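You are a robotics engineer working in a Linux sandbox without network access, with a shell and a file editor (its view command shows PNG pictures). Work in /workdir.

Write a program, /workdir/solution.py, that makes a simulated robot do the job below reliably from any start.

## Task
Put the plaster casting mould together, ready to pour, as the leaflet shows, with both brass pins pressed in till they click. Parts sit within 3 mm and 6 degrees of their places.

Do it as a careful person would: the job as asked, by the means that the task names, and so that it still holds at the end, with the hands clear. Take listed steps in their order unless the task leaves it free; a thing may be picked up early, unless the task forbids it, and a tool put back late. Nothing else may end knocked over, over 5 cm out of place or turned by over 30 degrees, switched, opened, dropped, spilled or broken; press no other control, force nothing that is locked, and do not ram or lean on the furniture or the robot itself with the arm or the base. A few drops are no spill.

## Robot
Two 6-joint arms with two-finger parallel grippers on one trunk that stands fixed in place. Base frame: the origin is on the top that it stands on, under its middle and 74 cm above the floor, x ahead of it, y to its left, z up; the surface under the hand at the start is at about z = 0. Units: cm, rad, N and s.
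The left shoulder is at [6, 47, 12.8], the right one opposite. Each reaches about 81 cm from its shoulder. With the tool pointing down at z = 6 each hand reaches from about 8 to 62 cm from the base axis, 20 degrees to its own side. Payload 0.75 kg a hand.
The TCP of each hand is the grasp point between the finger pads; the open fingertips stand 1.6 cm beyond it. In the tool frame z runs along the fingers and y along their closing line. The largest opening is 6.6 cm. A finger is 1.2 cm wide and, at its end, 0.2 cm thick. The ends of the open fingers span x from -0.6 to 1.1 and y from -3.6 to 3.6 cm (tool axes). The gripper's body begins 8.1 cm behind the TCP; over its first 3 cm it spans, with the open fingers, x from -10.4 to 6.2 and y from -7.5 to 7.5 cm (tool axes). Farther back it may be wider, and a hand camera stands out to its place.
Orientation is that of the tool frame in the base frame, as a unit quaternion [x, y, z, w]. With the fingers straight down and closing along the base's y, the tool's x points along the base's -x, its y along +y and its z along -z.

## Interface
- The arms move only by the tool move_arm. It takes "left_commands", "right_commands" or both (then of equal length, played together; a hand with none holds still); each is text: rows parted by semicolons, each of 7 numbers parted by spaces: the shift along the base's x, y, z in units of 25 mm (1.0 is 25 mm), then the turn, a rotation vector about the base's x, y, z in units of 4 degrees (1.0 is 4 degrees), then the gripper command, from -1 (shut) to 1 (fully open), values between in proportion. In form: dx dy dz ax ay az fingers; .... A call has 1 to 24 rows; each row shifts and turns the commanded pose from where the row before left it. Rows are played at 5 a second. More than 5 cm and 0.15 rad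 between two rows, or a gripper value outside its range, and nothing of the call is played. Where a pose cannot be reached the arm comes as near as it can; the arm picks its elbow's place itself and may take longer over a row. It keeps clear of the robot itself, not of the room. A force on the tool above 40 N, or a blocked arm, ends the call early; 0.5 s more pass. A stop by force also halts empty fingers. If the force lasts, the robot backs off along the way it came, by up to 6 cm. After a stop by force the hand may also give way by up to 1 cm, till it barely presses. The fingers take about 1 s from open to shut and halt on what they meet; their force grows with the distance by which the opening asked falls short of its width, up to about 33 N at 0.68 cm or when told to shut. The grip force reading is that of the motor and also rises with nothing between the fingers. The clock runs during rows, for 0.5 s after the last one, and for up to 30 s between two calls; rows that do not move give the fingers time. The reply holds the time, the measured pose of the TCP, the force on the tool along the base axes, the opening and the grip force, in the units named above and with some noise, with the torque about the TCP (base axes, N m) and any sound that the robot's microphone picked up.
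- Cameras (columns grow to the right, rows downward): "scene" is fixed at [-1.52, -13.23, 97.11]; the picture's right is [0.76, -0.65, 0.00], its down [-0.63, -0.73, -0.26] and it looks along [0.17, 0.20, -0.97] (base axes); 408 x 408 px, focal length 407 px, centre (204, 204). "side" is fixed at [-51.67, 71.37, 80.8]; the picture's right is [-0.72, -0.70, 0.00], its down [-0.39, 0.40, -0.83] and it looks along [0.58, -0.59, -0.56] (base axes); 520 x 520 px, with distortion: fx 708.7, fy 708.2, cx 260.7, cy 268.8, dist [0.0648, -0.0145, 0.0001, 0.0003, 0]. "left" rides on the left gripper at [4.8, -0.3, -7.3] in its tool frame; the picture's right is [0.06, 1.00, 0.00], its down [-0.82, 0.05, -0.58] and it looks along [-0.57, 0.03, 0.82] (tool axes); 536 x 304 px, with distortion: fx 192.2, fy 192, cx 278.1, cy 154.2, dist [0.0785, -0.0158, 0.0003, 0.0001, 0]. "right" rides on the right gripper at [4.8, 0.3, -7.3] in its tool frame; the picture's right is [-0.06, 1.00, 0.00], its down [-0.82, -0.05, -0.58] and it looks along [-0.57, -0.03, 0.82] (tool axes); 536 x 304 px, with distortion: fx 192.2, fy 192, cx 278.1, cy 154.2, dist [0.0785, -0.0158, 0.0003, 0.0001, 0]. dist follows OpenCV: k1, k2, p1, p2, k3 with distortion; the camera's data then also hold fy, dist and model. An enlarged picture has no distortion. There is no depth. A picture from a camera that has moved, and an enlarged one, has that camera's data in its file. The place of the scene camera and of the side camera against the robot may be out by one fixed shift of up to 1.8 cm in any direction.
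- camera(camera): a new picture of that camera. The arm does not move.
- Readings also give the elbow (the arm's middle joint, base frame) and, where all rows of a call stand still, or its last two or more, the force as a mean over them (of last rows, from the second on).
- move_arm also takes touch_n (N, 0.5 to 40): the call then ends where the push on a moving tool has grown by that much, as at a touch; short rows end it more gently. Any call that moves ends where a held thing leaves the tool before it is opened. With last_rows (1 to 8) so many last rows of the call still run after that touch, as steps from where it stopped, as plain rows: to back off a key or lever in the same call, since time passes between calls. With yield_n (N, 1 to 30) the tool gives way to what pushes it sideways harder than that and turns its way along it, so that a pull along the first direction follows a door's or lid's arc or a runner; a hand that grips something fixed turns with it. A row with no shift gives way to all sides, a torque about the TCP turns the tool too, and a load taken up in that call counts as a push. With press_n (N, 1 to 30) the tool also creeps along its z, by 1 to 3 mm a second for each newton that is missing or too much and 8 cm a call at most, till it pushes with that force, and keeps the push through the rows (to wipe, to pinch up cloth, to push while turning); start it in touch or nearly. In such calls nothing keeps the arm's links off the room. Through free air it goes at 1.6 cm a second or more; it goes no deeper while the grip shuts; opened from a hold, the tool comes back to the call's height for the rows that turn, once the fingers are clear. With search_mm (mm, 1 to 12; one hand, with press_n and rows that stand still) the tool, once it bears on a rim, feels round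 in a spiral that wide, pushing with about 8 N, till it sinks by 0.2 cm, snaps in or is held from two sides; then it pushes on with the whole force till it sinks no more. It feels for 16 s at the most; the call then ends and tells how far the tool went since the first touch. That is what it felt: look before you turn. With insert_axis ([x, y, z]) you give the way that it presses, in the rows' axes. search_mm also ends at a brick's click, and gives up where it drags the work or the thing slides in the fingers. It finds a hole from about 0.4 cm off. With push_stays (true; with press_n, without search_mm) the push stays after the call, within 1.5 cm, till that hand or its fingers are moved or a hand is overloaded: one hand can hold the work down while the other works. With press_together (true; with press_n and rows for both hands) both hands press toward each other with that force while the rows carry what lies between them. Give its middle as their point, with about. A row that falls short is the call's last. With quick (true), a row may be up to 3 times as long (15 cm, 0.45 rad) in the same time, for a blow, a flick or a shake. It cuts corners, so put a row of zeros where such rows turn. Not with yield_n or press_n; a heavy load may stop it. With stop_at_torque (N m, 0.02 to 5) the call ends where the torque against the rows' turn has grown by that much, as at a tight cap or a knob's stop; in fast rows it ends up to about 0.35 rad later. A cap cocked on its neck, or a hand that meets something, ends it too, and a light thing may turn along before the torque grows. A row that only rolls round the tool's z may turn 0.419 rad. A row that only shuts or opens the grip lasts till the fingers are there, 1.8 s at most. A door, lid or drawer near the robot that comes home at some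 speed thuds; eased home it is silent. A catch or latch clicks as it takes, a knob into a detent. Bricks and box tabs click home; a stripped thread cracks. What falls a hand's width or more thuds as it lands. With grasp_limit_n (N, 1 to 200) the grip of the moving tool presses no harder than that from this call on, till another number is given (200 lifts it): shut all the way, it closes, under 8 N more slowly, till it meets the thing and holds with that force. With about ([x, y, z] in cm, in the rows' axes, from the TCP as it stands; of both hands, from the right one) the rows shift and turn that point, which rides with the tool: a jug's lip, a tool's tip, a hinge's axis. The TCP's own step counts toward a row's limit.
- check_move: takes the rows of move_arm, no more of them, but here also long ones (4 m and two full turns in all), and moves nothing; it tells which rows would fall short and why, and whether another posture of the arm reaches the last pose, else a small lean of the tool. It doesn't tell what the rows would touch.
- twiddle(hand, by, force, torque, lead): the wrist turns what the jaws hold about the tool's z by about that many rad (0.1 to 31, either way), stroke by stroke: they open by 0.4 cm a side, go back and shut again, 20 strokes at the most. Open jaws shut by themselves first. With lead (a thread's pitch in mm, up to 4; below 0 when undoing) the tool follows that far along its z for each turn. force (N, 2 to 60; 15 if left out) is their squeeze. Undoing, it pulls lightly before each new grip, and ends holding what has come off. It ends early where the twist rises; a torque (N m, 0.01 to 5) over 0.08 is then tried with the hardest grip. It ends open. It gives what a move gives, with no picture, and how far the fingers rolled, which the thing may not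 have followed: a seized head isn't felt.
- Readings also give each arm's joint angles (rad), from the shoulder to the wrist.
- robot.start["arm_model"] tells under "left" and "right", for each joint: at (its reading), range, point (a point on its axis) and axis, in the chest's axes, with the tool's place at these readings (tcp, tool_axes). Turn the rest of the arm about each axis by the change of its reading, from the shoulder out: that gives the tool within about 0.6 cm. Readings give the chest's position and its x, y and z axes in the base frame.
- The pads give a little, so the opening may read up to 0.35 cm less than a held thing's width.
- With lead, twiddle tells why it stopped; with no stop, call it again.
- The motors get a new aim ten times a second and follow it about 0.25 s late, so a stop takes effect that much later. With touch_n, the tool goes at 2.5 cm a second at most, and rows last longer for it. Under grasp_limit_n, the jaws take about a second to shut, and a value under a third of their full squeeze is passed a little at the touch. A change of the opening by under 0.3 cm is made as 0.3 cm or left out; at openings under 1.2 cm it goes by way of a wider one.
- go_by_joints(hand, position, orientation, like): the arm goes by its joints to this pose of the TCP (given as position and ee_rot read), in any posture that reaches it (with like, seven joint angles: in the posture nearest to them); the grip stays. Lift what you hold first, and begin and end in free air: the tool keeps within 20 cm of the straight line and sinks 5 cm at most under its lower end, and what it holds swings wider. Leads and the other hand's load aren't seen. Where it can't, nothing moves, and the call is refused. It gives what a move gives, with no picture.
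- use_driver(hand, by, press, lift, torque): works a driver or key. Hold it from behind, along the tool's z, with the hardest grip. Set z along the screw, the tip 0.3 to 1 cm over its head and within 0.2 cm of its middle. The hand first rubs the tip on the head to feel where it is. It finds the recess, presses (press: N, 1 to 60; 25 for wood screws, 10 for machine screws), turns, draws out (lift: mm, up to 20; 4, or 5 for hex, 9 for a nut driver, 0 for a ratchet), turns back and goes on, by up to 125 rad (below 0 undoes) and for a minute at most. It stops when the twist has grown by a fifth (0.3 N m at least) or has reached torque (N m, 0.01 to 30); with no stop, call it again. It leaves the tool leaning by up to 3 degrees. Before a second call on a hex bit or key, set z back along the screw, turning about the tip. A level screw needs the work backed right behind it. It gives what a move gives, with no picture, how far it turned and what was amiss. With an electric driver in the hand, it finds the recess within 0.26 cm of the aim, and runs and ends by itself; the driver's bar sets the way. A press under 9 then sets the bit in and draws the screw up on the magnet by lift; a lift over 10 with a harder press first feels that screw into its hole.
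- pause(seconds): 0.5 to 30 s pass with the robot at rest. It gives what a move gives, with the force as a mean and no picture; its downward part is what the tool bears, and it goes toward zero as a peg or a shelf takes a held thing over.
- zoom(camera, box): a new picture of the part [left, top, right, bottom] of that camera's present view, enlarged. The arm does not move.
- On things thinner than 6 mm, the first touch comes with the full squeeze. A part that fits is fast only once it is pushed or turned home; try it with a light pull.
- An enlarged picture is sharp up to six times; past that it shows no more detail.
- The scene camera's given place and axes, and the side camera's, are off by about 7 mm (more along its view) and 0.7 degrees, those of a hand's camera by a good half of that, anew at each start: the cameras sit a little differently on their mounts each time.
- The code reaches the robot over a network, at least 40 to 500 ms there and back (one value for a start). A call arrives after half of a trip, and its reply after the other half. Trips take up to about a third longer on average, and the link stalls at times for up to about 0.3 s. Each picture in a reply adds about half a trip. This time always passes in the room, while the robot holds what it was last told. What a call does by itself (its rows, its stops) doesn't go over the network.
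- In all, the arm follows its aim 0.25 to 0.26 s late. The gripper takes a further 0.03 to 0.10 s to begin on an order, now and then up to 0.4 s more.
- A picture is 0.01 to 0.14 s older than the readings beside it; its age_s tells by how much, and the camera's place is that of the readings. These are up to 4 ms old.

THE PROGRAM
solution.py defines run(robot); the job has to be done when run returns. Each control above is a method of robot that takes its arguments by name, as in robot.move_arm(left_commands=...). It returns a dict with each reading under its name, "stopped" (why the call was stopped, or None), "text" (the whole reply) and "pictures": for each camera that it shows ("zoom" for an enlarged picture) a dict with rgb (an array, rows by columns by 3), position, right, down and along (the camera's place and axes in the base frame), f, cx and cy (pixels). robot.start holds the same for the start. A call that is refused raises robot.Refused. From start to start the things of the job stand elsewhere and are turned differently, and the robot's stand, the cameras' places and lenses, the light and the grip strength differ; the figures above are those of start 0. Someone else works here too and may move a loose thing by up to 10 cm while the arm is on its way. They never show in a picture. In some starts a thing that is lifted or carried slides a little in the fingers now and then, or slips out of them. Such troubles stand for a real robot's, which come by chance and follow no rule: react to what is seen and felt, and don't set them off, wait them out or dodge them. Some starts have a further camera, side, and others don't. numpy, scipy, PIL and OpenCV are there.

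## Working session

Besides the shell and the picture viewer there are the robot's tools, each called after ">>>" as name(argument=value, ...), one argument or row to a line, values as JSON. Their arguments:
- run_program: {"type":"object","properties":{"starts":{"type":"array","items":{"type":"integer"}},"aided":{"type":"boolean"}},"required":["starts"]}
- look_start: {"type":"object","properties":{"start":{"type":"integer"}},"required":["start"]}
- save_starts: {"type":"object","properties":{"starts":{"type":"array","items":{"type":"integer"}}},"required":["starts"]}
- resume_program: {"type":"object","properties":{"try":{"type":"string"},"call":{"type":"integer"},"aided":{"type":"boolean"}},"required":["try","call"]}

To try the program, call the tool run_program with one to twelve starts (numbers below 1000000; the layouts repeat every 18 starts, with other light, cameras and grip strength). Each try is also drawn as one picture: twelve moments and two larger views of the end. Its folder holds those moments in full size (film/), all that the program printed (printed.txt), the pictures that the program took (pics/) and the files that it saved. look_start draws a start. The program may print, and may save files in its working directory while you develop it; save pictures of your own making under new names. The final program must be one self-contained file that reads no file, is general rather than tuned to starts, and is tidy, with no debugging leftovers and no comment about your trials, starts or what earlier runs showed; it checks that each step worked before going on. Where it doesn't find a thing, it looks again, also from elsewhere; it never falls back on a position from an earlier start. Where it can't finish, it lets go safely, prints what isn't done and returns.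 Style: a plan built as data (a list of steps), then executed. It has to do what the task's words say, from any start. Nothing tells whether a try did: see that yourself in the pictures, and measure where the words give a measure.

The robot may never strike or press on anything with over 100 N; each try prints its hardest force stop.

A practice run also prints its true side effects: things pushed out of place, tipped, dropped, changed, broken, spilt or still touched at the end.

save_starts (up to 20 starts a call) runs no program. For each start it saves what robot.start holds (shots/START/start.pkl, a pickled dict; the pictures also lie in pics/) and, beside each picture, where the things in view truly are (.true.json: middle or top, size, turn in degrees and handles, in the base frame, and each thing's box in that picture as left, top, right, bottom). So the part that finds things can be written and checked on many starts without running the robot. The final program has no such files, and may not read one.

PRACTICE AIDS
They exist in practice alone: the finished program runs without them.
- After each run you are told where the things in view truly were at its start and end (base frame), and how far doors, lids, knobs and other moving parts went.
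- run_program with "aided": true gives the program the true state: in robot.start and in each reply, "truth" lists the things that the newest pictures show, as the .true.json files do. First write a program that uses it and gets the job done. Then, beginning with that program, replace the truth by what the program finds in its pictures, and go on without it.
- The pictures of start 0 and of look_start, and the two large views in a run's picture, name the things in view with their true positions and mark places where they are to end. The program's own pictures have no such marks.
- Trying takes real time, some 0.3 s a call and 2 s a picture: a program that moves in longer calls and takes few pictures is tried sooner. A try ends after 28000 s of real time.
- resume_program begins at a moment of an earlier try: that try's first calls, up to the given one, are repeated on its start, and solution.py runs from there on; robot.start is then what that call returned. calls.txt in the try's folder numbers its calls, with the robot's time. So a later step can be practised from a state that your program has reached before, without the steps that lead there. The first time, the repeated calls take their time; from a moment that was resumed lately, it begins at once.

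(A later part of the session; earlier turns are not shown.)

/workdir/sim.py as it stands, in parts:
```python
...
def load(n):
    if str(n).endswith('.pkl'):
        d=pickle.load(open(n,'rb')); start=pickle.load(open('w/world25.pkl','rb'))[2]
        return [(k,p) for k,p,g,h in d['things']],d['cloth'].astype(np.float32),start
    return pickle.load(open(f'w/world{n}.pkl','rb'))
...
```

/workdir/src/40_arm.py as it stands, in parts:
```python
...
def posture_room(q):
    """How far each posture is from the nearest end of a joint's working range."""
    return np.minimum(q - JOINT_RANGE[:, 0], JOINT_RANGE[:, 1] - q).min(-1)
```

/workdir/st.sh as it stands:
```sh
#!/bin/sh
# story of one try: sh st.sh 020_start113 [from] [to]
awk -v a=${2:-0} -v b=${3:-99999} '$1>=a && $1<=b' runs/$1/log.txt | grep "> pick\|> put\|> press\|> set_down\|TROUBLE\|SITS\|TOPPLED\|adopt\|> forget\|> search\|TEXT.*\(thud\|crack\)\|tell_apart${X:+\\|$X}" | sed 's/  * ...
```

```bash
cd /workdir && cat devlog.py; cat dev.py | head -60; cat t34.py
```

```text
# ================================================================== practice logging (not in the final program)
import time as _time, pickle as _pickle, traceback as _tb, os as _os
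np.set_printoptions(precision=2, suppress=True, linewidth=200)
_LOG = open("log.txt", "w"); _S = dict(n=0, t=0.0, img=0, depth=0, w=None, truth={}); _REC = []
def _log(*a):
    print(f"{_S['n']:4d} {_S['t']:6.1f} " + "  " * _S['depth'] + " ".join(str(x) for x in a), file=_LOG, flush=True)
def _short(a):
    if isinstance(a, Thing): return f"{a.kind.name}@{np.round(a.middle, 1)}"
    if isinstance(a, (Arm, Camera, Kind)) or type(a).__name__ == "Step": return a.name
    if isinstance(a, Transfer):
        return f"T({_short(a.thing)} cost {a.cost:.1f} {a.arm.name} lean {np.degrees(np.arccos(-a.grasp.pose[2, 2])):.0f} w{a.grasp.width} {'stop ' + _short(a.stops[0]) if len(a.stops) else ''})"
    if isinstance(a, Goal): return f"G({np.round(a.pose[:3, 3], 2)})"
    if isinstance(a, np.ndarray) and a.shape == (4, 4): return f"P({np.round(a[:3, 3], 1)} z{np.round(a[:3, 2], 2)} x{np.round(a[:3, 0], 2)})"
    if isinstance(a, np.ndarray) and a.ndim == 3: return f"{len(a)} poses"
    if isinstance(a, set): a = list(a)
    if isinstance(a, View): return "view"
    if isinstance(a, float): return f"{a:.2f}"
    if isinstance(a, (list, tuple)): return "[" + ",".join(_short(x) for x in a) + "]"
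    return str(a)
def _dump():
    w = _S['w']
    _pickle.dump(dict(things=[(t.kind.name, t.pose, t.goal and t.goal.step.name, t.parent.name if t.parent in w.arms else None) for t in w.things], cloth=w.heaps().astype(np.float16),
        arms=[(a.q, a.offsets, a.width, a.grasp and a.grasp.width, a.camera.local) for a in w.arms]), open(f"world{_S['n']:04d}.pkl", "wb"))
def _true(thing):
    T = _S['truth']; f = T.get("foot"); c = [t for t in T.get(thing.kind.name, []) if np.linalg.norm(np.array(t["centre"]) - thing.middle) < 6]
    if not f or not c: return ""
    t = min(c, key=lambda t: np.linalg.norm(np.array(t["centre"]) - f[0]["centre"] - thing.middle + _S['w'].foot.middle))
    d = _S['w'].foot.pose[:3, :3].T @ (np.array(t["centre"]) - f[0]["centre"]) + (0, 0, 1.4) - moved(thing.goal.step.place, thing.kind.shape.centre)
    return f"TRUE {np.round(10 * d)} t{t['tilt']} footerr {np.round(10 * (_S['w'].foot.middle - f[0]['centre']))}"
def _trace(cls, name):
    f = getattr(cls, name)
    def g(self, *a, **k):
        _log(">", name, *map(_short, a)); _S['depth'] += 1
        try: r = f(self, *a, **k)
        except Trouble as e:
            if not getattr(e, "told", 0): _log("TROUBLE", e); e.told = 1; _dump(); _S.setdefault("troubles", []).append(f"{_S['n']}:{e}")
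            raise
        finally: _S['depth'] -= 1
        if r is not None: _log("<", name, _short(r))
        if name == "take_stock": _dump()
        if name == "inspect" or (name == "press" and a[0].clicked): a = (0, a[-1]); _log("SITS", a[1].goal.step.name, np.round(10 * (moved(a[1].local, a[1].kind.shape.centre) - moved(a[1].goal.step.place, a[1].kind.shape.centre)), 1), f"{np.degrees(misfit(a[1].kind, a[1].local, a[1].goal.step.place)[1]):.1f}deg", _true(a[1]))
        return r
    setattr(cls, name, g)
for _c, _ns in ((Worker, "travel calibrate survey search pick put press inspect let_go get_clear set_down make_sure look_again lower_and_leave"), (Job, "advance take_stock"), (World, "forget")):
    for _n in _ns.split():
        if hasattr(_c, _n): _trace(_c, _n)
def _overlay(view, items, old, screens, text, name):
    c = np.vstack([moved(p, s.corners) for s, p in items]); px = view.project(c)
    lo, hi = np.clip(px.min(0), 0, view.size), np.clip(px.max(0), 0, view.size); m = 0.3 * (hi - lo).max() + 15
    k = 420 / min((hi - lo).max() + 2 * m, view.size.max()); v = view.cut(lo - m, hi + m, k)
    im = np.ascontiguousarray(v.rgb[..., ::-1]); im = np.clip(im * (190 / max(np.percentile(im, 97), 60)), 0, 255).astype(np.uint8)
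    for it, col, r in ((old, (0, 0, 255), 8), (items, (0, 255, 0), 12)):
        for p in expected_edges(v, it, screens).pixels: cv2.circle(im, (int(p[0] * 16), int(p[1] * 16)), r, col, -1, cv2.LINE_AA, 4)
    cv2.putText(im, text, (3, 14), 0, 0.45, (0, 255, 255), 1, cv2.LINE_AA)
    _S['img'] += 1; cv2.imwrite(f"o{_S['img']:04d}_{name}.jpg", im, [cv2.IMWRITE_JPEG_QUALITY, 88])
_align, _observe, _ofing, _adopt, _identify = World.align, World.observe, World.observe_fingers, World.adopt, identify
def _al(self, camera, view, node, items, screens, detail):
    r = _align(self, camera, view, node, items, screens, detail); _S['al'] = (r, items, screens, view.pose); return r
def _ob(self, camera, view, thing, *a, **k):
    _S['al'] = None; r = _observe(self, camera, view, thing, *a, **k)
    if _S['al'] and _S['al'][0][0] is not None:
        (motion, news), items, screens, view.pose = _S['al']; q, seen = quality(view, thing.kind, motion @ items[0][1], screens)
        text = f"{camera.name} {thing.kind.name} {r} q{q:.2f} seen{seen:.2f} d{news[2] @ np.linalg.solve(news[1], news[2]):.0f}"
        if seen > 0.15 and (thing.kind is not BOARD or not camera.parent):
            _overlay(view, [(s, motion @ p) for s, p in items], items, screens, f"{_S['img'] + 1} c{_S['n']} " + text, thing.kind.name)
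        _log(f"o{_S['img']}", text, "mm", np.round(news[2][:3] * 10, 1), "deg", np.round(np.degrees(news[2][3:]), 1), "sd", np.round(np.sqrt(np.diag(news[3]))[:3] * 10, 1))
    return r
def _of(self, arm, view):
    _ofing(self, arm, view); (motion, news), items, screens, view.pose = _S['al']; new = [(s, motion @ p) for s, p in items]
    text = f"fingers {agreement(view, new)[0]:.2f} w{arm.width:.2f}"; _overlay(view, new, items, screens, f"{_S['img'] + 1} " + text, "fingers")
    _log(f"o{_S['img']}", text, np.round(news[2][:3] * 10, 1), "offsets", np.round(arm.offsets * 1000))
def _ad(self, *a):
    t = _adopt(self, *a); _log("adopt", _short(t), f"tilt {np.degrees(np.arccos(t.pose[2, 2])):.0f}"); return t
_tell, _topple = World.tell_apart, World.has_toppled
def _te(self, camera, view, thing):
    z = thing.pose[:3, 2]; _tell(self, camera, view, thing); _log("tell_apart", camera.name, _short(thing), z, "->", thing.pose[:3, 2], "ambiguous" * int(thing.ambiguous))
def _to(self, *a):
    r = _topple(self, *a)
    if r: _log("TOPPLED", a[2].name)
    return r
World.tell_apart, World.has_toppled = _te, _to
def identify(views, kind, spot, *a):
    r = _identify(views, kind, spot, *a); _log("identify", kind.name, np.round(spot, 1), f"{r[0]:.2f}"); return r
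World.align, World.observe, World.observe_fingers, World.adopt = _al, _ob, _of, _ad
_settle, _follow, _set_jaws, _init = Arm.settle, Arm.follow, Arm.set_jaws, World.__init__
def _se(self, pose, within, point=TIP, **k):
    n = _S['n']; _settle(self, pose, within, point, **k)
    _log(f"settle {_S['n'] - n} calls miss mm", np.round(10 * (moved(self.pose, point) - moved(pose, point)), 1), f"{np.degrees(gap(pose, self.pose)[1]):.1f}deg")
_push, _send = Arm.push, Arm.send
def _pu(self, way, depth, limit, point=TIP, **k):
    T = _S['truth']
    if self.held and limit == 5 and T.get("foot") and T.get(self.held.kind.name):
        h = self.held; t = min(T[h.kind.name], key=lambda t: np.linalg.norm(t["centre"] - h.middle))
        e = 10 * (np.array(t["centre"]) - T["foot"][0]["centre"] - h.middle + _S['w'].foot.middle); ray = unit(h.middle - self.camera.pose[:3, 3])
        _log("HELD", h.kind.name, self.name, "true-believed", np.round(e, 1), "ray", ray, "closing", self.pose[:3, 1], f"tilt {t['tilt']} vs {np.degrees(np.arccos(h.pose[2, 2])):.1f}", "axis", h.pose[:3, 2])
    c = self.clicks; _S['push'] = (moved(self.pose, point), point, []); r = _push(self, way, depth, limit, point, **k)
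    _log(f"push {depth:.2f} lim {limit} -> {r:.2f}", "CLICK" * (self.clicks - c), " ".join(_S['push'][2])); _S['push'] = None; return r
def _sn(self, *a, **k):
    _send(self, *a, **k)
    if _S.get('push'):
        p0, point, out = _S['push']; d = 10 * (moved(self.pose, point) - p0); out.append("%.0f,%.0f,%.1f|%.0f,%.0f,%.0f" % (*d, *self.force))
def _sj(self, opening, **k):
    _set_jaws(self, opening, **k); _log(f"jaws {opening:.2f} -> {self.width}")
def _in(self, *a): _init(self, *a); _S['w'] = self
Arm.settle, Arm.push, Arm.send, Arm.set_jaws, World.__init__ = _se, _pu, _sn, _sj, _in
class _Tap:
    def __init__(s, robot): s.r, s.start, s.Refused = robot, robot.start, robot.Refused; s.keep("start", {}, robot.start)
    def keep(s, name, k, r):
        r = dict(r); r["pictures"] = {c: {**p, "rgb": cv2.imencode(".png", p["rgb"])[1]} for c, p in r.get("pictures", {}).items()}; _REC.append((name, k, r))
    def __getattr__(s, name):
        def call(**k):
            r = getattr(s.r, name)(**k); _S['n'] += 1; _S['t'] = r.get("time", _S['t']); s.keep(name, k, r)
            T = r.get("truth") or []; T = T["things"] if isinstance(T, dict) else T
            for nm in {t["name"].split()[-1] for t in T}: _S['truth'][nm] = [t for t in T if t["name"].split()[-1] == nm]
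            if "left_ft_force" in r: _S['F'] = {h: np.round(r.get(h + "_mean force", r[h + "_ft_force"]), 0) for h in ("left", "right")}
            odd = [l for l in r["text"].splitlines() if name not in ("camera", "zoom") and not l.startswith(("time", "left", "right", "chest", "stops so far", "truth"))]
            if odd: _log("TEXT", " | ".join(odd)[:300])
            return r
        return call
_run = run
def run(robot):
    t0 = _time.process_time()
    try: _run(_Tap(robot))
    except Exception: _log(_tb.format_exc()); print(_tb.format_exc()[-250:])
    finally:
        _pickle.dump(_REC, open("rec.pkl", "wb")); w = _S['w']
        for t in w.things: _log("END", _short(t), np.round(t.local[:3, 3], 2) if t.parent else "")
        print(f"cpu {_time.process_time() - t0:.0f}")
import glob,pickle,sys,os
for _f in sorted(glob.glob('/workdir/src/*.py')): exec(compile(open(_f).read(),_f,'exec'))
np.set_printoptions(precision=2,suppress=True,linewidth=200)
def draw(view,items,screens=(),col=(0,255,0),im=None,k=1):
    if im is None:
        im=np.ascontiguousarray(view.rgb[...,::-1]); im=np.clip(im*(150/np.percentile(im,90)),0,255).astype(np.uint8)
        if k!=1: im=cv2.resize(im,None,fx=k,fy=k,interpolation=cv2.INTER_CUBIC)
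    if items:
        e=expected_edges(view,items,screens)
        for p in (e.pixels+.5)*k-.5: cv2.circle(im,(int(p[0]*16),int(p[1]*16)),10,col,-1,cv2.LINE_AA,4)
    return im
def sheet(ims,path,cols=4,size=400):
    out=[]
    for im in ims:
        s=size/max(im.shape[:2]); im=cv2.resize(im,None,fx=s,fy=s,interpolation=cv2.INTER_AREA if s<1 else cv2.INTER_CUBIC); out.append(im)
    h=max(i.shape[0] for i in out); w=max(i.shape[1] for i in out)
    S=np.zeros((h*((len(out)+cols-1)//cols),w*cols,3),np.uint8)
    for k,im in enumerate(out): S[k//cols*h:k//cols*h+im.shape[0],k%cols*w:k%cols*w+im.shape[1]]=im
    cv2.imwrite(path,S)
def dataset():
    for d in sorted(glob.glob('/workdir/runs/00[78]_*')): yield d,pickle.load(open(d+'/log.pkl','rb'))
def align2d(view,items,cm=3.0,res=10):
    c=moved(items[0][1],items[0][0].centre); s=res/view.pixels_per_cm(c); v=view.cut((0,0),view.size,s); r=int(cm*res)
    maps=np.pad(heading_maps(v),((0,0),(r,r),(r,r))); e=expected_edges(v,items); e.pixels=e.pixels+r
    sc=slide(maps,e,r); i,j=np.unravel_index(sc.argmax(),sc.shape)
    return shift(view.pose[:3,:2]@np.array([j-r,i-r])/res),sc.max()
from dev import *
import sim,types
things,cloth,start=sim.load(sys.argv[1]); d=pickle.load(open(sys.argv[1],'rb'))
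job=Job(types.SimpleNamespace(start=start,Refused=Exception),PLAN); w=job.world; w.heaps=lambda:cloth
for k,p in things: w.things.append(w.belief.add(Thing(sim.KINDS[k],p),spread(.1,.01)))
for a,(q,o,*_) in zip(w.arms,d['arms']): a.calibrated=True; a.q=q; a.offsets=o; print(a.name,o)
print([(t.kind.name,t.middle.round(1).tolist()) for t in w.things], 'foot x',w.foot.pose[:3,0])
step=PLAN[int(sys.argv[2])]; goal=Goal(step,w.foot,[]); kind=step.kind
loose=[t for t in w.all_of(kind) if np.linalg.norm(t.middle-w.foot.middle)>12]
T=Terrain(w.obstacles(loose))
for a in w.arms:
    sp=Space(a,T); V=variants(kind)
    for g in kind.grasps:
        tools=goal.pose@V@g.pose; q=a.readings_at(tools); k=posture_room(q).argmax()
        if posture_room(q)[k]>-0.15: print(a.name,f'{np.degrees(np.arccos(-g.pose[2,2])):.0f} w{g.width}',sim.why(sp,tools[k],g,step.rise),q[k])
a=w.arms[0]
for g in kind.grasps:
    tools=goal.pose@variants(kind)@g.pose; q=a.readings_at(tools)[0]
    if posture_room(q)>0.1 and g.width>5:
        fr=a.frames(q+a.offsets)
        for k,balls in ARM_BALLS.items():
            P=moved(fr[k],balls[:,:3]); r=T.room(P)-balls[:,3]; i=r.argmin()
            if r[i]<2: print(f'{np.degrees(np.arccos(-g.pose[2,2])):.0f}',k,i,P[i],r[i],moved(inverse(w.all_of(LEAFLET)[0].pose),P[i]))
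print(w.all_of(LEAFLET)[0].pose)
H=w.obstacles(loose); im=cv2.applyColorMap(np.clip(H*9,0,255).astype(np.uint8),cv2.COLORMAP_JET); cv2.imwrite('w/h.png',cv2.resize(im[::-1,::-1],None,fx=1.5,fy=1.5))
```

```bash
cd /workdir && cat > t45.py <<'EOF'
from dev import *
d=pickle.load(open(sys.argv[1],'rb'))
for a in d['arms']: print(a[0],a[1],posture_room(a[0]))
print([(k,p[:3,3].round(1).tolist(),g,h) for k,p,g,h in d['things']])
EOF
python3 t45.py runs/022_start150/world0776.pkl;python3 t45.py runs/022_start150/world0828.pkl; python3 t45.py runs/021_start135/world0462.pkl; python3 t45.py runs/021_start141/world0754.pkl; awk '$1>=454 && $1<=462' runs/021_start135/log.txt | cut -c1-200;  awk '$1>=748 && $1<=754' runs/021_start141/log.txt | cut -c1-200; awk '$1>=820 && $1<=828' runs/022_start150/log.txt | cut -c1-200
```

```text
[-0.45 -0.02  1.2   0.    1.94 -0.45] [ 0.    0.   -0.01 -0.   -0.02  0.03] 0.18224382851939103
[0.8  0.8  0.67 0.36 0.66 2.74] [-0.01  0.   -0.01  0.03 -0.    0.  ] 0.17463263668284523
[('foot', [55.9, -7.7, 1.2], None, None), ('board', [51.8, -7.7, -0.0], None, None), ('leaflet', [22.9, -2.6, 0.2], None, None), ('funnel', [54.2, -8.7, 17.8], None, 'left'), ('half', [55.8, -7.7, 4.0], 'second half', None), ('clamp', [50.9, -7.8, 5.7], 'first clamp', None), ('clamp', [61.0, -7.6, 5.7], 'second clamp', None), ('pin', [55.8, -2.3, 2.6], 'first pin', None), ('pin', [55.9, -13.1, 2.6], 'second pin', None), ('half', [55.9, -7.7, 4.0], 'first half', None), ('collar', [55.9, -7.7, 13.5], 'collar', None)]
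[-0.45 -0.02  1.2   0.    1.94 -0.45] [ 0.    0.   -0.01 -0.   -0.02  0.03] 0.18224382851939103
[0.78 0.88 0.53 0.3  0.75 2.76] [-0.01  0.   -0.01  0.03 -0.    0.  ] 0.03352668892413868
[('foot', [55.9, -7.7, 1.2], None, None), ('board', [51.9, -7.7, -0.0], None, None), ('leaflet', [22.9, -2.7, 0.2], None, None), ('funnel', [56.0, -7.7, 17.3], None, 'left'), ('half', [55.8, -7.7, 4.0], 'second half', None), ('clamp', [50.9, -7.8, 5.7], 'first clamp', None), ('clamp', [61.0, -7.6, 5.7], 'second clamp', None), ('pin', [55.9, -2.3, 2.6], 'first pin', None), ('pin', [55.9, -13.1, 2.6], 'second pin', None), ('half', [56.0, -7.7, 4.0], 'first half', None), ('collar', [55.9, -7.8, 13.5], 'collar', None)]
[ 0.32  1.06  0.43  1.05  1.29 -1.3 ] [ 0.02  0.    0.   -0.08  0.02  0.01] -0.06722336048982347
[-0.45 -0.01  1.2   0.01  1.93 -0.45] [-0.01 -0.    0.    0.03  0.02 -0.01] 0.186374066152589
[('foot', [56.3, -7.6, 1.2], None, None), ('board', [52.3, -7.5, -0.0], None, None), ('leaflet', [22.2, 1.7, 0.1], None, None), ('funnel', [50.2, 12.1, 1.2], None, None), ('half', [56.3, -7.6, 4.0], 'second half', None), ('half', [56.4, -7.6, 4.0], 'first half', None), ('collar', [66.9, 4.8, 0.9], None, None), ('clamp', [51.2, -7.6, 5.7], 'first clamp', None), ('clamp', [61.5, -8.0, 9.6], None, 'right'), ('pin', [56.2, -13.0, 2.6], 'second pin', None), ('pin', [56.5, -2.2, 2.6], 'first pin', None)]
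[-0.45 -0.02  1.21  0.01  1.93 -0.44] [ 0.01 -0.    0.   -0.04  0.01  0.01] 0.18789136725573075
[ 0.82  0.82  0.91  0.26  0.26 -0.23] [ 0.02  0.    0.01 -0.03 -0.01 -0.01] -0.01931154166252247
[('foot', [55.3, -9.0, 1.2], None, None), ('board', [51.1, -8.6, 0.1], None, None), ('leaflet', [21.4, -11.7, 0.2], None, None), ('funnel', [42.2, -36.2, 2.1], None, None), ('half', [55.3, -9.0, 4.1], 'first half', None), ('collar', [55.4, -9.0, 13.7], 'collar', None), ('clamp', [50.3, -8.7, 5.8], 'first clamp', None), ('clamp', [60.5, -9.3, 5.8], 'second clamp', None), ('pin', [55.0, -14.4, 2.6], 'second pin', None), ('pin', [55.6, -3.6, 2.6], 'first pin', None), ('half', [55.3, -8.9, 4.1], 'second half', None)]
 455  860.5     push 1.19 lim 4 -> 1.18  2,1,-1.3|-4,-1,2 3,2,-3.4|-5,-1,2 6,2,-5.6|-5,-1,2 9,2,-6.3|-5,-0,2 9,2,-6.7|-5,-1,2
 455  860.5     push 0.00 lim 4 -> 0.00  
 456  862.5     jaws 0.00 -> 1.74
 458  865.3     o172 right clamp True q0.92 seen1.00 d1 mm [0.4 1.1 0.1] deg [ 0.1 -0.4  0. ] sd [0.5 0.2 0.2]
 458  865.3   > put right G([61.49 -7.8   5.75])
 458  865.3     > travel right P([61.8 -9.8 15.1] z[ 0.02  0.86 -0.51] x[-0.02 -0.51 -0.86])
 460  871.0     o173 right clamp True q0.94 seen1.00 d1 mm [ 0.   0.7 -0.1] deg [-0.1 -0.1 -0.1] sd [0.4 0.4 0.2]
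 460  871.0     o174 right half True q0.56 seen0.24 d6 mm [ 1.1 -0.3  2.2] deg [ 0.1 -0.2  0.1] sd [0.2 0.4 0.2]
 460  871.0     o174 right half None q0.00 seen0.00 d1 mm [ 0.3  0.1 -0. ] deg [-0.   0.   0.1] sd [0.2 0.5 0.4]
 460  871.0     o174 right clamp True q0.97 seen0.02 d1 mm [-0.1  0.1  0.6] deg [0.  0.1 0. ] sd [0.5 0.6 0.3]
 461  871.0     o175 scene foot True q0.90 seen0.18 d0 mm [-0.1 -0.1 -0. ] deg [-0.  -0.  -0.1] sd [0.2 0.2 0.6]
 461  871.0     o176 scene half True q0.67 seen0.69 d0 mm [-0.1  0.   0. ] deg [0.  0.1 0. ] sd [0.2 0.2 0.6]
 461  871.0     o177 scene half True q0.65 seen0.90 d1 mm [ 0.1  0.2 -0.1] deg [0.  0.1 0.2] sd [0.2 0.2 0.6]
 461  871.0     o178 scene clamp True q0.85 seen0.90 d3 mm [-0.2 -1.   0. ] deg [-0.4 -0.1 -0.4] sd [0.3 0.2 0.7]
 462  871.0     o179 side foot True q0.79 seen0.34 d0 mm [ 0.1 -0.1  0. ] deg [ 0.   0.  -0.1] sd [0.3 0.4 0.6]
 462  871.0     o179 side half True q0.65 seen0.11 d0 mm [-0.1  0.   0. ] deg [0. 0. 0.] sd [0.3 0.4 0.5]
 462  871.0     o180 side half True q0.63 seen0.97 d0 mm [ 0.   0.1 -0. ] deg [-0.   0.1  0.1] sd [0.3 0.4 0.5]
 462  871.0     o181 side clamp True q0.83 seen1.00 d1 mm [-0.1 -0.  -0. ] deg [-0.1 -0.2 -0.7] sd [0.3 0.4 0.6]
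 462  871.0     TROUBLE the right arm cannot go straight there
 462  871.0 > take_stock
 462  871.0   > get_clear right
 753 1230.5     push 1.54 lim 5 -> 0.98  -0,0,-6.0|-1,0,1 -0,0,-8.8|1,-2,2 0,0,-8.9|-0,0,2 0,-0,-9.8|2,-2,7 0,-0,-9.8|1,-2,7 1,-0,-9.5|4,-4,-1
 753 1230.5     > let_go left foot@[55.4 -9.   2.6]
 754 1232.1       jaws 6.60 -> 6.59
 754 1232.1       TROUBLE the left arm cannot go straight there
 754 1232.1 > take_stock
 754 1232.1   > get_clear right
 754 1232.1   > get_clear left
 820 1453.3     jaws 0.00 -> 5.28
 822 1455.8     o303 left funnel True q0.80 seen1.00 d1 mm [-0.2  0.5  0.8] deg [-0.8 -0.1 -0.4] sd [0.3 0.3 0.3]
 822 1455.8   > put left G([55.92 -7.73 14.74])
 822 1455.8     > travel left P([55.5 -7.  22.6] z[ 0.45 -0.74 -0.5 ] x[ 0.26 -0.43  0.87])
 826 1470.2     o304 left funnel True q0.78 seen1.00 d1 mm [ 0.   0.2 -0.2] deg [-0.3 -0.5 -0. ] sd [0.3 0.2 0.4]
 826 1470.2     o305 left foot True q0.90 seen0.23 d0 mm [ 0.3 -0.2  0.6] deg [-0.1 -0.1 -0. ] sd [0.4 0.3 0.9]
 826 1470.2     o305 left half None q0.00 seen0.00 d0 mm [ 0.1  0.  -0.1] deg [-0.  0.  0.] sd [0.4 0.5 1. ]
 826 1470.2     o306 left clamp True q0.76 seen0.74 d1 mm [ 0.4  0.  -0.1] deg [-0.   0.1 -0. ] sd [0.3 0.4 0.9]
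 826 1470.2     o307 left clamp True q0.76 seen0.31 d0 mm [-0.2 -0.2 -0.3] deg [ 0.1 -0.  -0. ] sd [0.4 0.4 0.8]
 826 1470.2     o307 left pin True q0.72 seen0.11 d0 mm [-0.1  0.   0. ] deg [ 0. -0.  0.] sd [0.3 0.3 0.8]
 826 1470.2     o308 left half True q0.67 seen0.56 d0 mm [-0.   0.1  0.1] deg [0. 0. 0.] sd [0.3 0.2 0.7]
 826 1470.2     o308 left collar True q0.44 seen0.05 d0 mm [ 0.1 -0.2  0. ] deg [0.  0.  0.1] sd [0.6 0.3 0.8]
 827 1470.2     o308 scene foot True q0.87 seen0.15 d0 mm [-0.  0.  0.] deg [0. 0. 0.] sd [0.2 0.2 0.5]
 827 1470.2     o308 scene collar True q0.78 seen0.07 d0 mm [ 0.1  0.  -0. ] deg [0. 0. 0.] sd [0.2 0.6 0.6]
 827 1470.2     o309 scene funnel True q0.77 seen1.00 d1 mm [ 0.1 -0.2 -0.2] deg [-0.2 -0.4  0.1] sd [0.3 0.3 0.8]
 828 1470.2     o309 side foot True q0.80 seen0.15 d0 mm [-0.1  0.  -0. ] deg [0. 0. 0.] sd [0.2 0.3 0.4]
 828 1470.2     o310 side collar True q0.67 seen0.69 d0 mm [-0.1  0.   0.1] deg [-0. -0. -0.] sd [0.3 0.4 0.4]
 828 1470.2     o311 side funnel True q0.92 seen1.00 d0 mm [ 0.2 -0.1 -0.2] deg [-0.3 -0.1  0.1] sd [0.3 0.4 0.4]
 828 1470.2     TROUBLE the left arm cannot go straight there
 828 1470.2 > take_stock
 828 1470.2   > get_clear right
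 828 1470.2   > get_clear left
```

```bash
cd /workdir && python3 -c "
import pickle
s=pickle.load(open('shots/0/start.pkl','rb'))
for j in s['arm_model']['left']['joints'] if 'joints' in s['arm_model']['left'] else [s['arm_model']['left']]: print(j)
"; sh st.sh 022_start146 | tail -75
```

```text
{'at': [0.85888, 0.0103, 0.0, 1.37898, 0.00035, 1.77151, 0.85539], 'range': [[-3.05433, 3.05433], [-1.81514, 1.22173], [0.0, 0.0], [0.03491, 3.10669], [-3.05433, 3.05433], [-1.8326, 2.19911], [-3.05433, 3.05433]], 'point': [[6.0, 47.0, -4.8], [6.0, 47.0, 0.0], [6.0, 47.0, 0.0], [10.09, 42.26, 29.94], [22.94, 27.36, 33.55], [29.37, 19.92, 35.36], [29.23, 20.07, 24.89]], 'axis': [[0.0, 0.0, -1.0], [0.7571, 0.6533, 0.0], [0.0, 0.0, 0.0], [0.7571, 0.6533, 0.0], [-0.6425, 0.7447, -0.1806], [0.7572, 0.6532, -0.0004], [0.0128, -0.0141, 0.9998]], 'slides': [False, False, False, False, False, False, False], 'tcp': [29.12, 20.2, 15.39], 'tool_axes': [[-0.9999, 0.0027, 0.012], [0.0029, 0.9999, 0.0141], [-0.012, 0.0141, -0.9998]]}
533 SITS second clamp [0.6 -0. -0.3] 0.4deg TRUE [1. -1. 0.] t0
533 (collar@[30.9 -26.1 2.7] cost 0.0 right lean 15 w5.4 )
549 > put right G([15.38 -2.57 13.54])
578 SITS collar [1.7 0.4 -0.2] 0.1deg TRUE [2. -0. -1.] t0
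578 (funnel@[18.7 -22.2 3.6] cost 0.0 right lean 15 w5.45 )
592 > put right G([15.29 -2.49 14.74])
594 TEXT heard: thud
595 TROUBLE injected drop
596 > forget funnel@[15.6 -3.8 23.4]
603 adopt funnel@[10.6 19. 2.7] tilt 63
603 (funnel@[10.5 18.9 3.1] cost 0.4 left lean 60 w5.45 )
616 > put left G([15.29 -2.49 14.74])
617 TROUBLE the left arm  7 (left hand): the held thing left the tool
618 > forget funnel@[18.4 11.6 20.5]
625 adopt funnel@[13.3 9. 3.9] tilt 54
625 (funnel@[13.4 9.2 3.1] cost 2.6 left lean 60 w5.45 )
640 TROUBLE the fingers did not get the funnel
648 (funnel@[13.6 9. 3.1] cost 3.4 left lean 90 w5.45 )
651 (funnel@[13.4 9.7 1.9] cost 2.2 left lean 60 w5.45 )
657 TROUBLE no way was found to bring the funnel
667 TROUBLE no way was found to bring the funnel
677 TROUBLE no way was found to bring the funnel
688 TROUBLE no way was found to bring the funnel
695 (funnel@[13.8 8. 0.1] cost 7.1 left lean 15 w5.45 )
715 > put left G([15.28 -2.49 14.76])
766 > forget funnel@[15.2 -3.1 15. ]
766 TROUBLE the funnel has not stayed where it was put
773 adopt funnel@[15.1 -2.1 17.2] tilt 8
773 (funnel@[15.1 -2.1 17.2] cost 0.1 right lean 30 w5.45 )
777 (funnel@[15.5 -2. 15.9] cost 0.6 left lean 30 w5.45 )
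792 > put left G([15.27 -2.5 14.76])
829 > forget funnel@[15.4 -2.5 15.5]
829 TROUBLE the funnel has not stayed where it was put
836 adopt funnel@[15.1 -2.4 17.3] tilt 8
836 (funnel@[15.1 -2.4 17.3] cost 0.1 right lean 30 w5.45 )
857 > put right G([15.27 -2.48 14.76])
895 > forget funnel@[15.4 -2.4 15.9]
895 TROUBLE the funnel has not stayed where it was put
902 adopt funnel@[15.3 -2.5 17.2] tilt 8
902 (funnel@[15.3 -2.5 17.2] cost 0.1 right lean 30 w5.45 )
919 > put right G([15.29 -2.47 14.76])
961 > forget funnel@[15.5 -2.4 15.9]
961 TROUBLE the funnel has not stayed where it was put
968 adopt funnel@[15.3 -2.5 17.2] tilt 7
968 (funnel@[15.3 -2.5 17.2] cost 0.1 right lean 30 w5.45 )
986 > put right G([15.31 -2.46 14.76])
1034 > forget funnel@[15.4 -1.8 15.4]
1034 TROUBLE the funnel has not stayed where it was put
1041 > forget collar@[15.3 -2.4 15.1]
1041 adopt funnel@[15.1 -2.5 17.2] tilt 8
1048 tell_apart scene collar@[27.3 2.9 6.3] [-0.95 0.01 -0.31] -> [-0.95 0.01 -0.31] ambiguous
1048 adopt collar@[27.3 2.9 6.3] tilt 108
1053 > forget collar@[27.5 3. 5.7]
1053 TROUBLE the collar is not where it was thought to be
1066 tell_apart scene collar@[-6. 36.9 3.5] [-1. 0.01 0.01] -> [-1. 0.01 0.01] ambiguous
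1066 adopt collar@[-6. 36.9 3.5] tilt 90
1067 tell_apart left collar@[-6. 37.3 2.7] [-1. 0.01 0. ] -> [-1. 0.01 0. ] ambiguous
1068 tell_apart left collar@[-6. 37.3 2.7] [-1. 0.01 0. ] -> [-1. 0.01 0. ] ambiguous
1069 tell_apart right collar@[-6. 37.3 2.7] [-1. 0.01 0. ] -> [-1. 0.01 0. ] ambiguous
1070 tell_apart right collar@[-6. 37.3 2.7] [-1. 0.01 0. ] -> [-1. 0.01 0. ] ambiguous
1070 (funnel@[15.1 -2.5 17.2] cost 5.1 right lean 30 w5.45 stop P([19.1 -23.6 1.2]
1087 > set_down right 48 poses
1109 > forget collar@[-6. 37.3 2.7]
1109 TROUBLE the collar is not where it was thought to be
1116 tell_apart scene collar@[15.4 -2.5 15.2] [-0.01 0.06 1. ] -> [-0.01 0.06 1. ] 
1116 adopt collar@[15.4 -2.5 15.2] tilt 4
1116 (funnel@[18.4 -23.1 3.5] cost 0.0 right lean 15 w5.45 )
1134 > put right G([15.36 -2.55 14.77])
1202 > forget funnel@[15.2 -2.2 15.5]
1202 TROUBLE the funnel has not stayed where it was put
1209 adopt funnel@[15. -2.8 17.1] tilt 8
1209 (funnel@[15. -2.8 17.1] cost 0.1 right lean 30 w5.45 )
1225 > put right G([15.32 -2.5 14.78])
1259 > forget funnel@[15. -2.5 15.9]
1259 TROUBLE the funnel has not stayed where it was put
```

```bash
cd /workdir && ls runs/022_start146/ | grep -v "^o0\|^o1" | head -40; awk '$1>=832 && $1<=902' runs/022_start146/log.txt | grep -v "None q" | cut -c1-190 | grep -v " half \| pin \| clamp "; cat sh.py
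```

```text
calls.txt
film
film.png
log.txt
pics
printed.txt
rec.pkl
solution.py
world0037.pkl
world0355.pkl
world0363.pkl
world0595.pkl
world0603.pkl
world0617.pkl
world0625.pkl
world0640.pkl
world0648.pkl
world0657.pkl
world0664.pkl
world0667.pkl
world0674.pkl
world0677.pkl
world0685.pkl
world0688.pkl
world0695.pkl
world0766.pkl
world0773.pkl
world0829.pkl
world0836.pkl
world0895.pkl
world0902.pkl
world0961.pkl
world0968.pkl
world1034.pkl
world1048.pkl
world1053.pkl
world1066.pkl
world1109.pkl
world1116.pkl
world1202.pkl
 836 1338.6     o370 scene foot True q0.81 seen0.31 d0 mm [0. 0. 0.] deg [0. 0. 0.] sd [0.2 0.2 0.4]
 836 1338.6     identify funnel [15.1 -2.4 16.8] 0.79
 836 1338.6     o376 scene funnel True q0.88 seen0.92 d1 mm [-0.  -0.1  0.7] deg [ 0.7 -2.8  0. ] sd [0.6 0.4 1.9]
 836 1338.6     adopt funnel@[15.1 -2.4 17.3] tilt 8
 836 1338.6 > advance funnel
 836 1338.6   > make_sure funnel@[15.1 -2.4 17.3]
 836 1338.6   > make_sure funnel@[15.1 -2.4 17.3]
 836 1338.6   > pick T(funnel@[15.1 -2.4 17.3] cost 0.1 right lean 30 w5.45 )
 836 1338.6     > travel right P([16.4 -4.9 24.2] z[-0.22  0.38 -0.9 ] x[-0.67  0.61  0.42]) 6.60
 838 1348.0       jaws 6.60 -> 6.6
 839 1348.0     o377 right funnel True q0.89 seen0.44 d16 mm [  4.9   2.4 -14.2] deg [-2.1  2.1 -0.1] sd [0.2 0.3 0.9]
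 839 1348.0     o377 right foot True q0.92 seen0.10 d1 mm [-0.1  0.6  0.6] deg [ 0.1  0.  -0.1] sd [0.4 0.4 0.7]
 840 1350.7     settle 1 calls miss mm [ 0.1  1.3 -0.1] 0.5deg
 841 1350.7     o381 right funnel True q0.69 seen0.44 d3 mm [-0.1  0.4 -1.1] deg [2.2 1.5 0.4] sd [0.4 0.4 0.4]
 845 1355.5     settle 4 calls miss mm [-0.5 -0.   0.7] 0.3deg
 854 1365.9     push 1.25 lim 7 -> 1.19  0,1,-1.9|0,0,2 1,2,-3.2|1,0,2 0,3,-4.1|0,-0,2 0,3,-4.6|0,0,2 -1,3,-5.4|1,-0,2 -1,3,-6.7|0,0,2 -2,3,-8.4|0,0,3 -1,4,-10.1|0,-0,2 -2,5,-10.8|1,0,2
 854 1365.9     push 0.00 lim 4 -> 0.00  
 855 1367.5     jaws 0.00 -> 5.58
 857 1369.9     o382 right funnel True q0.52 seen1.00 d4 mm [-1.   0.5 -0.2] deg [-5.   2.8 -0.4] sd [0.2 0.2 0.3]
 857 1369.9   > put right G([15.27 -2.48 14.76])
 857 1369.9     > travel right P([15.7 -3.3 23.3] z[-0.19  0.5  -0.85] x[-0.47  0.71  0.52])
 859 1372.7     o383 right funnel True q0.53 seen1.00 d2 mm [-0.1  0.2  0.2] deg [-1.7  0.7 -0.8] sd [0.2 0.1 0.3]
 860 1372.7     o384 scene foot True q0.87 seen0.23 d0 mm [0.1 0.  0. ] deg [0. 0. 0.] sd [0.2 0.2 0.4]
 860 1372.7     o384 scene collar True q0.73 seen0.07 d1 mm [ 0.2 -0.1  0. ] deg [-0.  0. -0.] sd [0.3 0.6 0.5]
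 860 1372.7     o385 scene funnel True q0.76 seen0.79 d2 mm [-0.7 -0.1 -0.2] deg [-0.  -0.6 -0.1] sd [0.3 0.5 0.8]
 861 1372.7     o386 side foot True q0.79 seen0.20 d0 mm [-0.1  0.1 -0. ] deg [ 0. -0. -0.] sd [0.3 0.4 0.5]
 861 1372.7     o387 side collar True q0.75 seen0.64 d1 mm [0.2 0.1 0.3] deg [-0.  0. -0.] sd [0.3 0.5 0.6]
 862 1375.1     settle 1 calls miss mm [1.  0.5 0.9] 0.2deg
 866 1379.8     settle 4 calls miss mm [ 0.3 -1.1 -0.5] 0.5deg
 867 1379.8     o388 right funnel True q0.54 seen1.00 d2 mm [-0.   0.1  0.1] deg [-1.  1. -0.] sd [0.2 0.1 0.3]
 867 1379.8     o388 right foot True q0.92 seen0.02 d0 mm [-0.3 -0.3 -0. ] deg [-0.   0.1 -0. ] sd [0.5 0.4 0.7]
 869 1382.8     settle 2 calls miss mm [ 0.4 -0.4  0.8] 0.2deg
 870 1382.8     o389 right funnel True q0.52 seen1.00 d1 mm [0.1 0.  0. ] deg [-0.3  0.6  0. ] sd [0.1 0.1 0.3]
 870 1382.8     o389 right foot True q0.90 seen0.02 d0 mm [-0.2 -0.1  0. ] deg [-0.  0. -0.] sd [0.4 0.3 0.6]
 872 1385.9     settle 2 calls miss mm [ 0.3  0.1 -0.5] 0.1deg
 872 1385.9     HELD funnel right true-believed [ 0.6 -2.1 33.7] ray [ 0.04  0.1  -0.99] closing [0.85 0.5  0.15] tilt 174 vs 0.0 axis [ 0. -0.  1.]
 881 1396.4     push 2.80 lim 5 -> 2.90  -2,1,-3.0|0,0,1 -1,1,-6.0|1,-0,2 -1,-0,-10.0|0,0,2 -1,0,-13.3|0,0,2 -0,1,-16.2|0,0,2 -0,1,-19.6|1,0,2 -0,1,-23.1|0,0,2 -0,1,-25.9|0,1,2 -1,1,-29.0|-0
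 881 1396.4     > let_go right foot@[15.3 -2.6  2.6]
 882 1398.0       jaws 6.60 -> 6.57
 884 1401.9     > inspect right funnel@[15.2 -2.4 16.5]
 884 1401.9       jaws 6.60 -> 6.57
 885 1401.9       o389 right foot True q0.89 seen0.08 d1 mm [-0.5 -0.1 -0.1] deg [-0.   0.1  0.1] sd [0.4 0.3 0.6]
 885 1401.9       o393 right funnel True q0.92 seen0.43 d17 mm [  0.6  -0.3 -13.5] deg [ 0.8  0.6 -0.1] sd [0.4 0.3 0.9]
 885 1401.9       identify funnel [15.4 -2.7 16.8] 0.86
 886 1401.9       o394 scene foot True q0.91 seen0.28 d0 mm [-0.  0.  0.] deg [0. 0. 0.] sd [0.2 0.2 0.4]
 886 1401.9       o395 scene funnel True q0.82 seen0.49 d2 mm [-0.3  0.6 -0.1] deg [-0.5 -1.4 -0.2] sd [0.3 0.4 0.9]
 887 1401.9       o396 side foot True q0.80 seen0.20 d0 mm [-0.  0. -0.] deg [-0. -0. -0.] sd [0.2 0.3 0.5]
 887 1401.9       o397 side funnel True q0.70 seen0.28 d1 mm [-0.3 -0.  -0.3] deg [0.1 1.  0.3] sd [0.3 0.8 0.7]
 887 1401.9       > travel right P([17.9 -7.3 24.5] z[-0.32  0.56 -0.77] x[-0.38  0.66  0.64]) 6.60
 888 1405.5         jaws 6.60 -> 6.57
 889 1405.5       o397 right foot True q0.91 seen0.15 d1 mm [-0.  -0.5 -0.3] deg [-0.1 -0.  -0. ] sd [0.3 0.3 0.5]
 889 1405.5       o397 right collar True q0.71 seen0.02 d6 mm [ 0.7 -0.4 -0.5] deg [ 0.1  0.1 -0.1] sd [0.5 0.5 0.6]
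 889 1405.5       o401 right funnel True q0.93 seen0.43 d17 mm [  1.7  -0.6 -13.4] deg [ 4.9  3.2 -0.4] sd [0.5 0.4 1.1]
 889 1405.5       identify funnel [15.5 -2.7 16.8] 0.85
 890 1405.5       o402 scene foot True q0.92 seen0.30 d0 mm [ 0.  0. -0.] deg [ 0.  0. -0.] sd [0.2 0.2 0.4]
 890 1405.5       o403 scene funnel True q0.80 seen0.43 d7 mm [-0.9  1.3 -1.5] deg [-0.4 -0.8 -1.3] sd [0.3 0.4 0.8]
 891 1405.5       o404 side foot True q0.79 seen0.20 d0 mm [-0.  0. -0.] deg [-0. -0. -0.] sd [0.2 0.3 0.5]
 891 1405.5       o405 side funnel True q0.66 seen0.44 d3 mm [-0.1 -0.2  0.3] deg [-2.1 -1.5  1.4] sd [0.4 0.6 0.7]
 891 1405.5       > travel right P([17.6 -3.5 25.9] z[-0.32  0.12 -0.94] x[-0.88  0.32  0.34]) 6.60
 892 1410.3         jaws 6.60 -> 6.57
 893 1410.3       o406 right foot True q0.87 seen0.18 d4 mm [0.7 1.2 0.4] deg [ 0.2 -0.1 -0.1] sd [0.4 0.4 0.5]
 893 1410.3       o409 right funnel True q0.81 seen0.57 d17 mm [ 2.3  0.1 -4.4] deg [ 0.3  0.1 -0.1] sd [0.3 0.2 0.7]
 893 1410.3       identify funnel [15.5 -2.4 16.8] 0.75
 894 1410.3       o410 scene foot True q0.91 seen0.31 d0 mm [0. 0. 0.] deg [ 0.  0. -0.] sd [0.2 0.2 0.4]
 894 1410.3       o411 scene funnel True q0.84 seen0.66 d6 mm [-1.1 -0.4 -0.5] deg [-0.2  0.4 -0.3] sd [0.3 0.3 0.8]
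 895 1410.3       o412 side foot True q0.80 seen0.20 d0 mm [ 0.  0. -0.] deg [ 0. -0. -0.] sd [0.2 0.3 0.5]
 895 1410.3       o413 side funnel True q0.67 seen0.46 d21 mm [ 0.  -0.7 -3. ] deg [ 0.6 -0.8 -0. ] sd [0.4 0.5 0.6]
 895 1410.3       > forget funnel@[15.4 -2.4 15.9]
 895 1410.3       TROUBLE the funnel has not stayed where it was put
 895 1410.3 > take_stock
 895 1410.3   > get_clear right
 895 1410.3   > get_clear left
 895 1410.3   > survey
 902 1418.7     o414 scene foot True q0.81 seen0.31 d0 mm [ 0. -0.  0.] deg [ 0.  0. -0.] sd [0.2 0.2 0.4]
 902 1418.7     identify funnel [15.3 -2.5 16.8] 0.80
 902 1418.7     o420 scene funnel True q0.89 seen0.92 d2 mm [ 0.  -0.1  0.3] deg [ 0.7 -3.3  0. ] sd [0.5 0.4 1.9]
 902 1418.7     adopt funnel@[15.3 -2.5 17.2] tilt 8
 902 1418.7 > advance funnel
 902 1418.7   > make_sure funnel@[15.3 -2.5 17.2]
 902 1418.7   > make_sure funnel@[15.3 -2.5 17.2]
 902 1418.7   > pick T(funnel@[15.3 -2.5 17.2] cost 0.1 right lean 30 w5.45 )
 902 1418.7     > travel right P([16.6 -5.1 24. ] z[-0.23  0.39 -0.89] x[-0.67  0.6   0.44]) 6.60
import sys,glob,cv2
from dev import sheet
d=glob.glob(f'/workdir/runs/{sys.argv[1]}*')[0]
ims=[]
for a in sys.argv[2:]:
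    lo,hi=(a.split('-')+[a])[:2]
    for k in range(int(lo),int(hi)+1): ims+= [cv2.imread(f) for f in glob.glob(f'{d}/o{k:04d}_*')]
sheet(ims,'/workdir/w/m0.png',min(4,len(ims)),400)
```

```bash
cd /workdir && python3 sh.py 022_start146 376 377 382 383 385 393 395 397 409 413 414 420; awk '$1>=595 && $1<=716' runs/022_start146/log.txt | grep "funnel" | cut -c1-150
```

```text
 596  979.1     > forget funnel@[15.6 -3.8 23.4]
 603  985.8     identify funnel [10.6 19.1  0.8] 0.82
 603  985.8     o229 scene funnel True q0.82 seen1.00 d0 mm [ 0.   0.  -0.1] deg [-0.  0.  0.] sd [1.2 2.4 7.5]
 603  985.8     adopt funnel@[10.6 19.   2.7] tilt 63
 603  985.8 > advance funnel
 603  985.8   > make_sure funnel@[10.5 18.9  3.1]
 603  985.8   > pick T(funnel@[10.5 18.9  3.1] cost 0.4 left lean 60 w5.45 )
 605  995.0     o230 left funnel True q0.88 seen1.00 d1 mm [-0.7  0.8 -0.4] deg [-0.3 -0.4  0.1] sd [0.2 0.4 0.5]
 608  998.5     o232 left funnel True q0.85 seen1.00 d1 mm [ 0.1 -0.   0.2] deg [-0.2 -0.2 -0.2] sd [0.1 0.3 0.3]
 616 1008.4     o233 left funnel True q0.86 seen1.00 d1 mm [-0.1  0.6  0.4] deg [-0.3 -0.3 -0.3] sd [0.2 0.3 0.3]
 618 1012.8     > forget funnel@[18.4 11.6 20.5]
 625 1018.8     identify funnel [13.6  8.   0.8] 0.75
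 625 1018.8     o240 scene funnel True q0.78 seen1.00 d0 mm [-0.8 -0.8  3.8] deg [-0.2  0.3  0.4] sd [1.5 1.5 7.2]
 625 1018.8     adopt funnel@[13.3  9.   3.9] tilt 54
 625 1018.8 > advance funnel
 625 1018.8   > make_sure funnel@[13.4  9.2  3.1]
 625 1018.8   > pick T(funnel@[13.4  9.2  3.1] cost 2.6 left lean 60 w5.45 )
 629 1032.2     o241 left funnel True q0.61 seen1.00 d11 mm [ 3.3 -2.  -1.8] deg [1.2 0.6 2.8] sd [0.4 0.4 0.8]
 631 1035.4     o242 left funnel True q0.57 seen1.00 d11 mm [ 0.3 -1.  -1. ] deg [0.4 0.1 0. ] sd [0.3 0.3 0.5]
 640 1047.0     TROUBLE the fingers did not get the funnel
 648 1057.1     o249 scene funnel True q0.47 seen1.00 d0 mm [-0. -0. -0.] deg [-0. -0. -0.] sd [0.5 0.4 0.5]
 648 1057.1 > advance funnel
 648 1057.1   > make_sure funnel@[13.6  9.   3.1]
 648 1057.1   > pick T(funnel@[13.6  9.   3.1] cost 3.4 left lean 90 w5.45 )
 651 1065.2     o250 left funnel True q0.71 seen1.00 d7 mm [  0.3   8.8 -10.3] deg [-15.5   4.7  13.4] sd [0.9 0.3 1.2]
 651 1065.2 > advance funnel
 651 1065.2   > make_sure funnel@[13.4  9.7  1.9]
 651 1065.2   > pick T(funnel@[13.4  9.7  1.9] cost 2.2 left lean 60 w5.45 )
 655 1081.7     o251 left funnel True q0.93 seen0.62 d16 mm [ -3.   -3.2 -10.6] deg [-28.3 -10.    7.6] sd [0.5 0.3 0.9]
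 655 1081.7 > advance funnel
 655 1081.7   > make_sure funnel@[13.   9.   0.4]
 655 1081.7   > look_again funnel@[13.   9.   0.4]
 657 1089.0     o252 left funnel True q0.86 seen0.36 d7 mm [ 0.4 -2.1 -2.4] deg [-14.1 -12.5  14.8] sd [0.9 0.7 1.2]
 657 1089.0   TROUBLE no way was found to bring the funnel
 664 1097.3     o259 scene funnel True q0.80 seen0.30 d2 mm [0.2 0.8 0. ] deg [ 1.4 -3.7 -3.8] sd [0.4 0.6 1. ]
 664 1097.3 > advance funnel
 664 1097.3   > make_sure funnel@[13.6  8.2 -0.1]
 664 1097.3   > look_again funnel@[13.6  8.2 -0.1]
 667 1106.8     o260 left funnel True q0.87 seen0.57 d16 mm [-0.2 -0.5  4.3] deg [ 0.9 -4.5 -2.7] sd [0.3 0.4 0.8]
 667 1106.8   TROUBLE no way was found to bring the funnel
 674 1113.8     o267 scene funnel True q0.83 seen0.38 d1 mm [-0.2 -0.6 -0.3] deg [ 0.7 -1.1 -0.8] sd [0.4 0.5 1.1]
 674 1113.8 > advance funnel
 674 1113.8   > make_sure funnel@[13.7  8.2  0.2]
 674 1113.8   > look_again funnel@[13.7  8.2  0.2]
 677 1123.5     o268 left funnel True q0.89 seen0.41 d1 mm [ 1.3 -0.3  0.3] deg [-0.4  1.3  0.6] sd [0.3 0.3 0.7]
 677 1123.5   TROUBLE no way was found to bring the funnel
 685 1134.1     o275 scene funnel True q0.83 seen0.38 d1 mm [-0.5 -0.3 -0.1] deg [ 0.5 -0.5 -0.1] sd [0.4 0.5 1.1]
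 685 1134.1 > advance funnel
 685 1134.1   > make_sure funnel@[13.7  8.2  0.2]
 685 1134.1   > look_again funnel@[13.7  8.2  0.2]
 688 1143.4     o276 left funnel True q0.79 seen0.33 d23 mm [-0.8  4.2 -2.1] deg [-7.8 -2.   1.9] sd [0.3 0.5 0.7]
 688 1143.4   TROUBLE no way was found to bring the funnel
 695 1150.7     o283 scene funnel True q0.79 seen0.33 d2 mm [ 0.3 -1.  -0.2] deg [-0.1 -0.1 -0.1] sd [0.5 0.5 1.2]
 695 1150.7 > advance funnel
 695 1150.7   > make_sure funnel@[13.8  8.   0.1]
 695 1150.7   > pick T(funnel@[13.8  8.   0.1] cost 7.1 left lean 15 w5.45 )
 698 1161.0     o284 left funnel True q0.76 seen0.48 d3 mm [ 0.  -1.8  1.4] deg [-0.  -0.1  0.5] sd [0.3 0.3 0.5]
 700 1163.4     o285 left funnel True q0.69 seen0.49 d1 mm [-0.  -0.1  0.4] deg [ 0.4 -0.2  0.2] sd [0.2 0.2 0.3]
 715 1181.6     o286 left funnel True q0.44 seen1.00 d3 mm [ 1.1 -1.3 -0.9] deg [-0.7 -0.1  0.4] sd [0.2 0.2 0.4]
```

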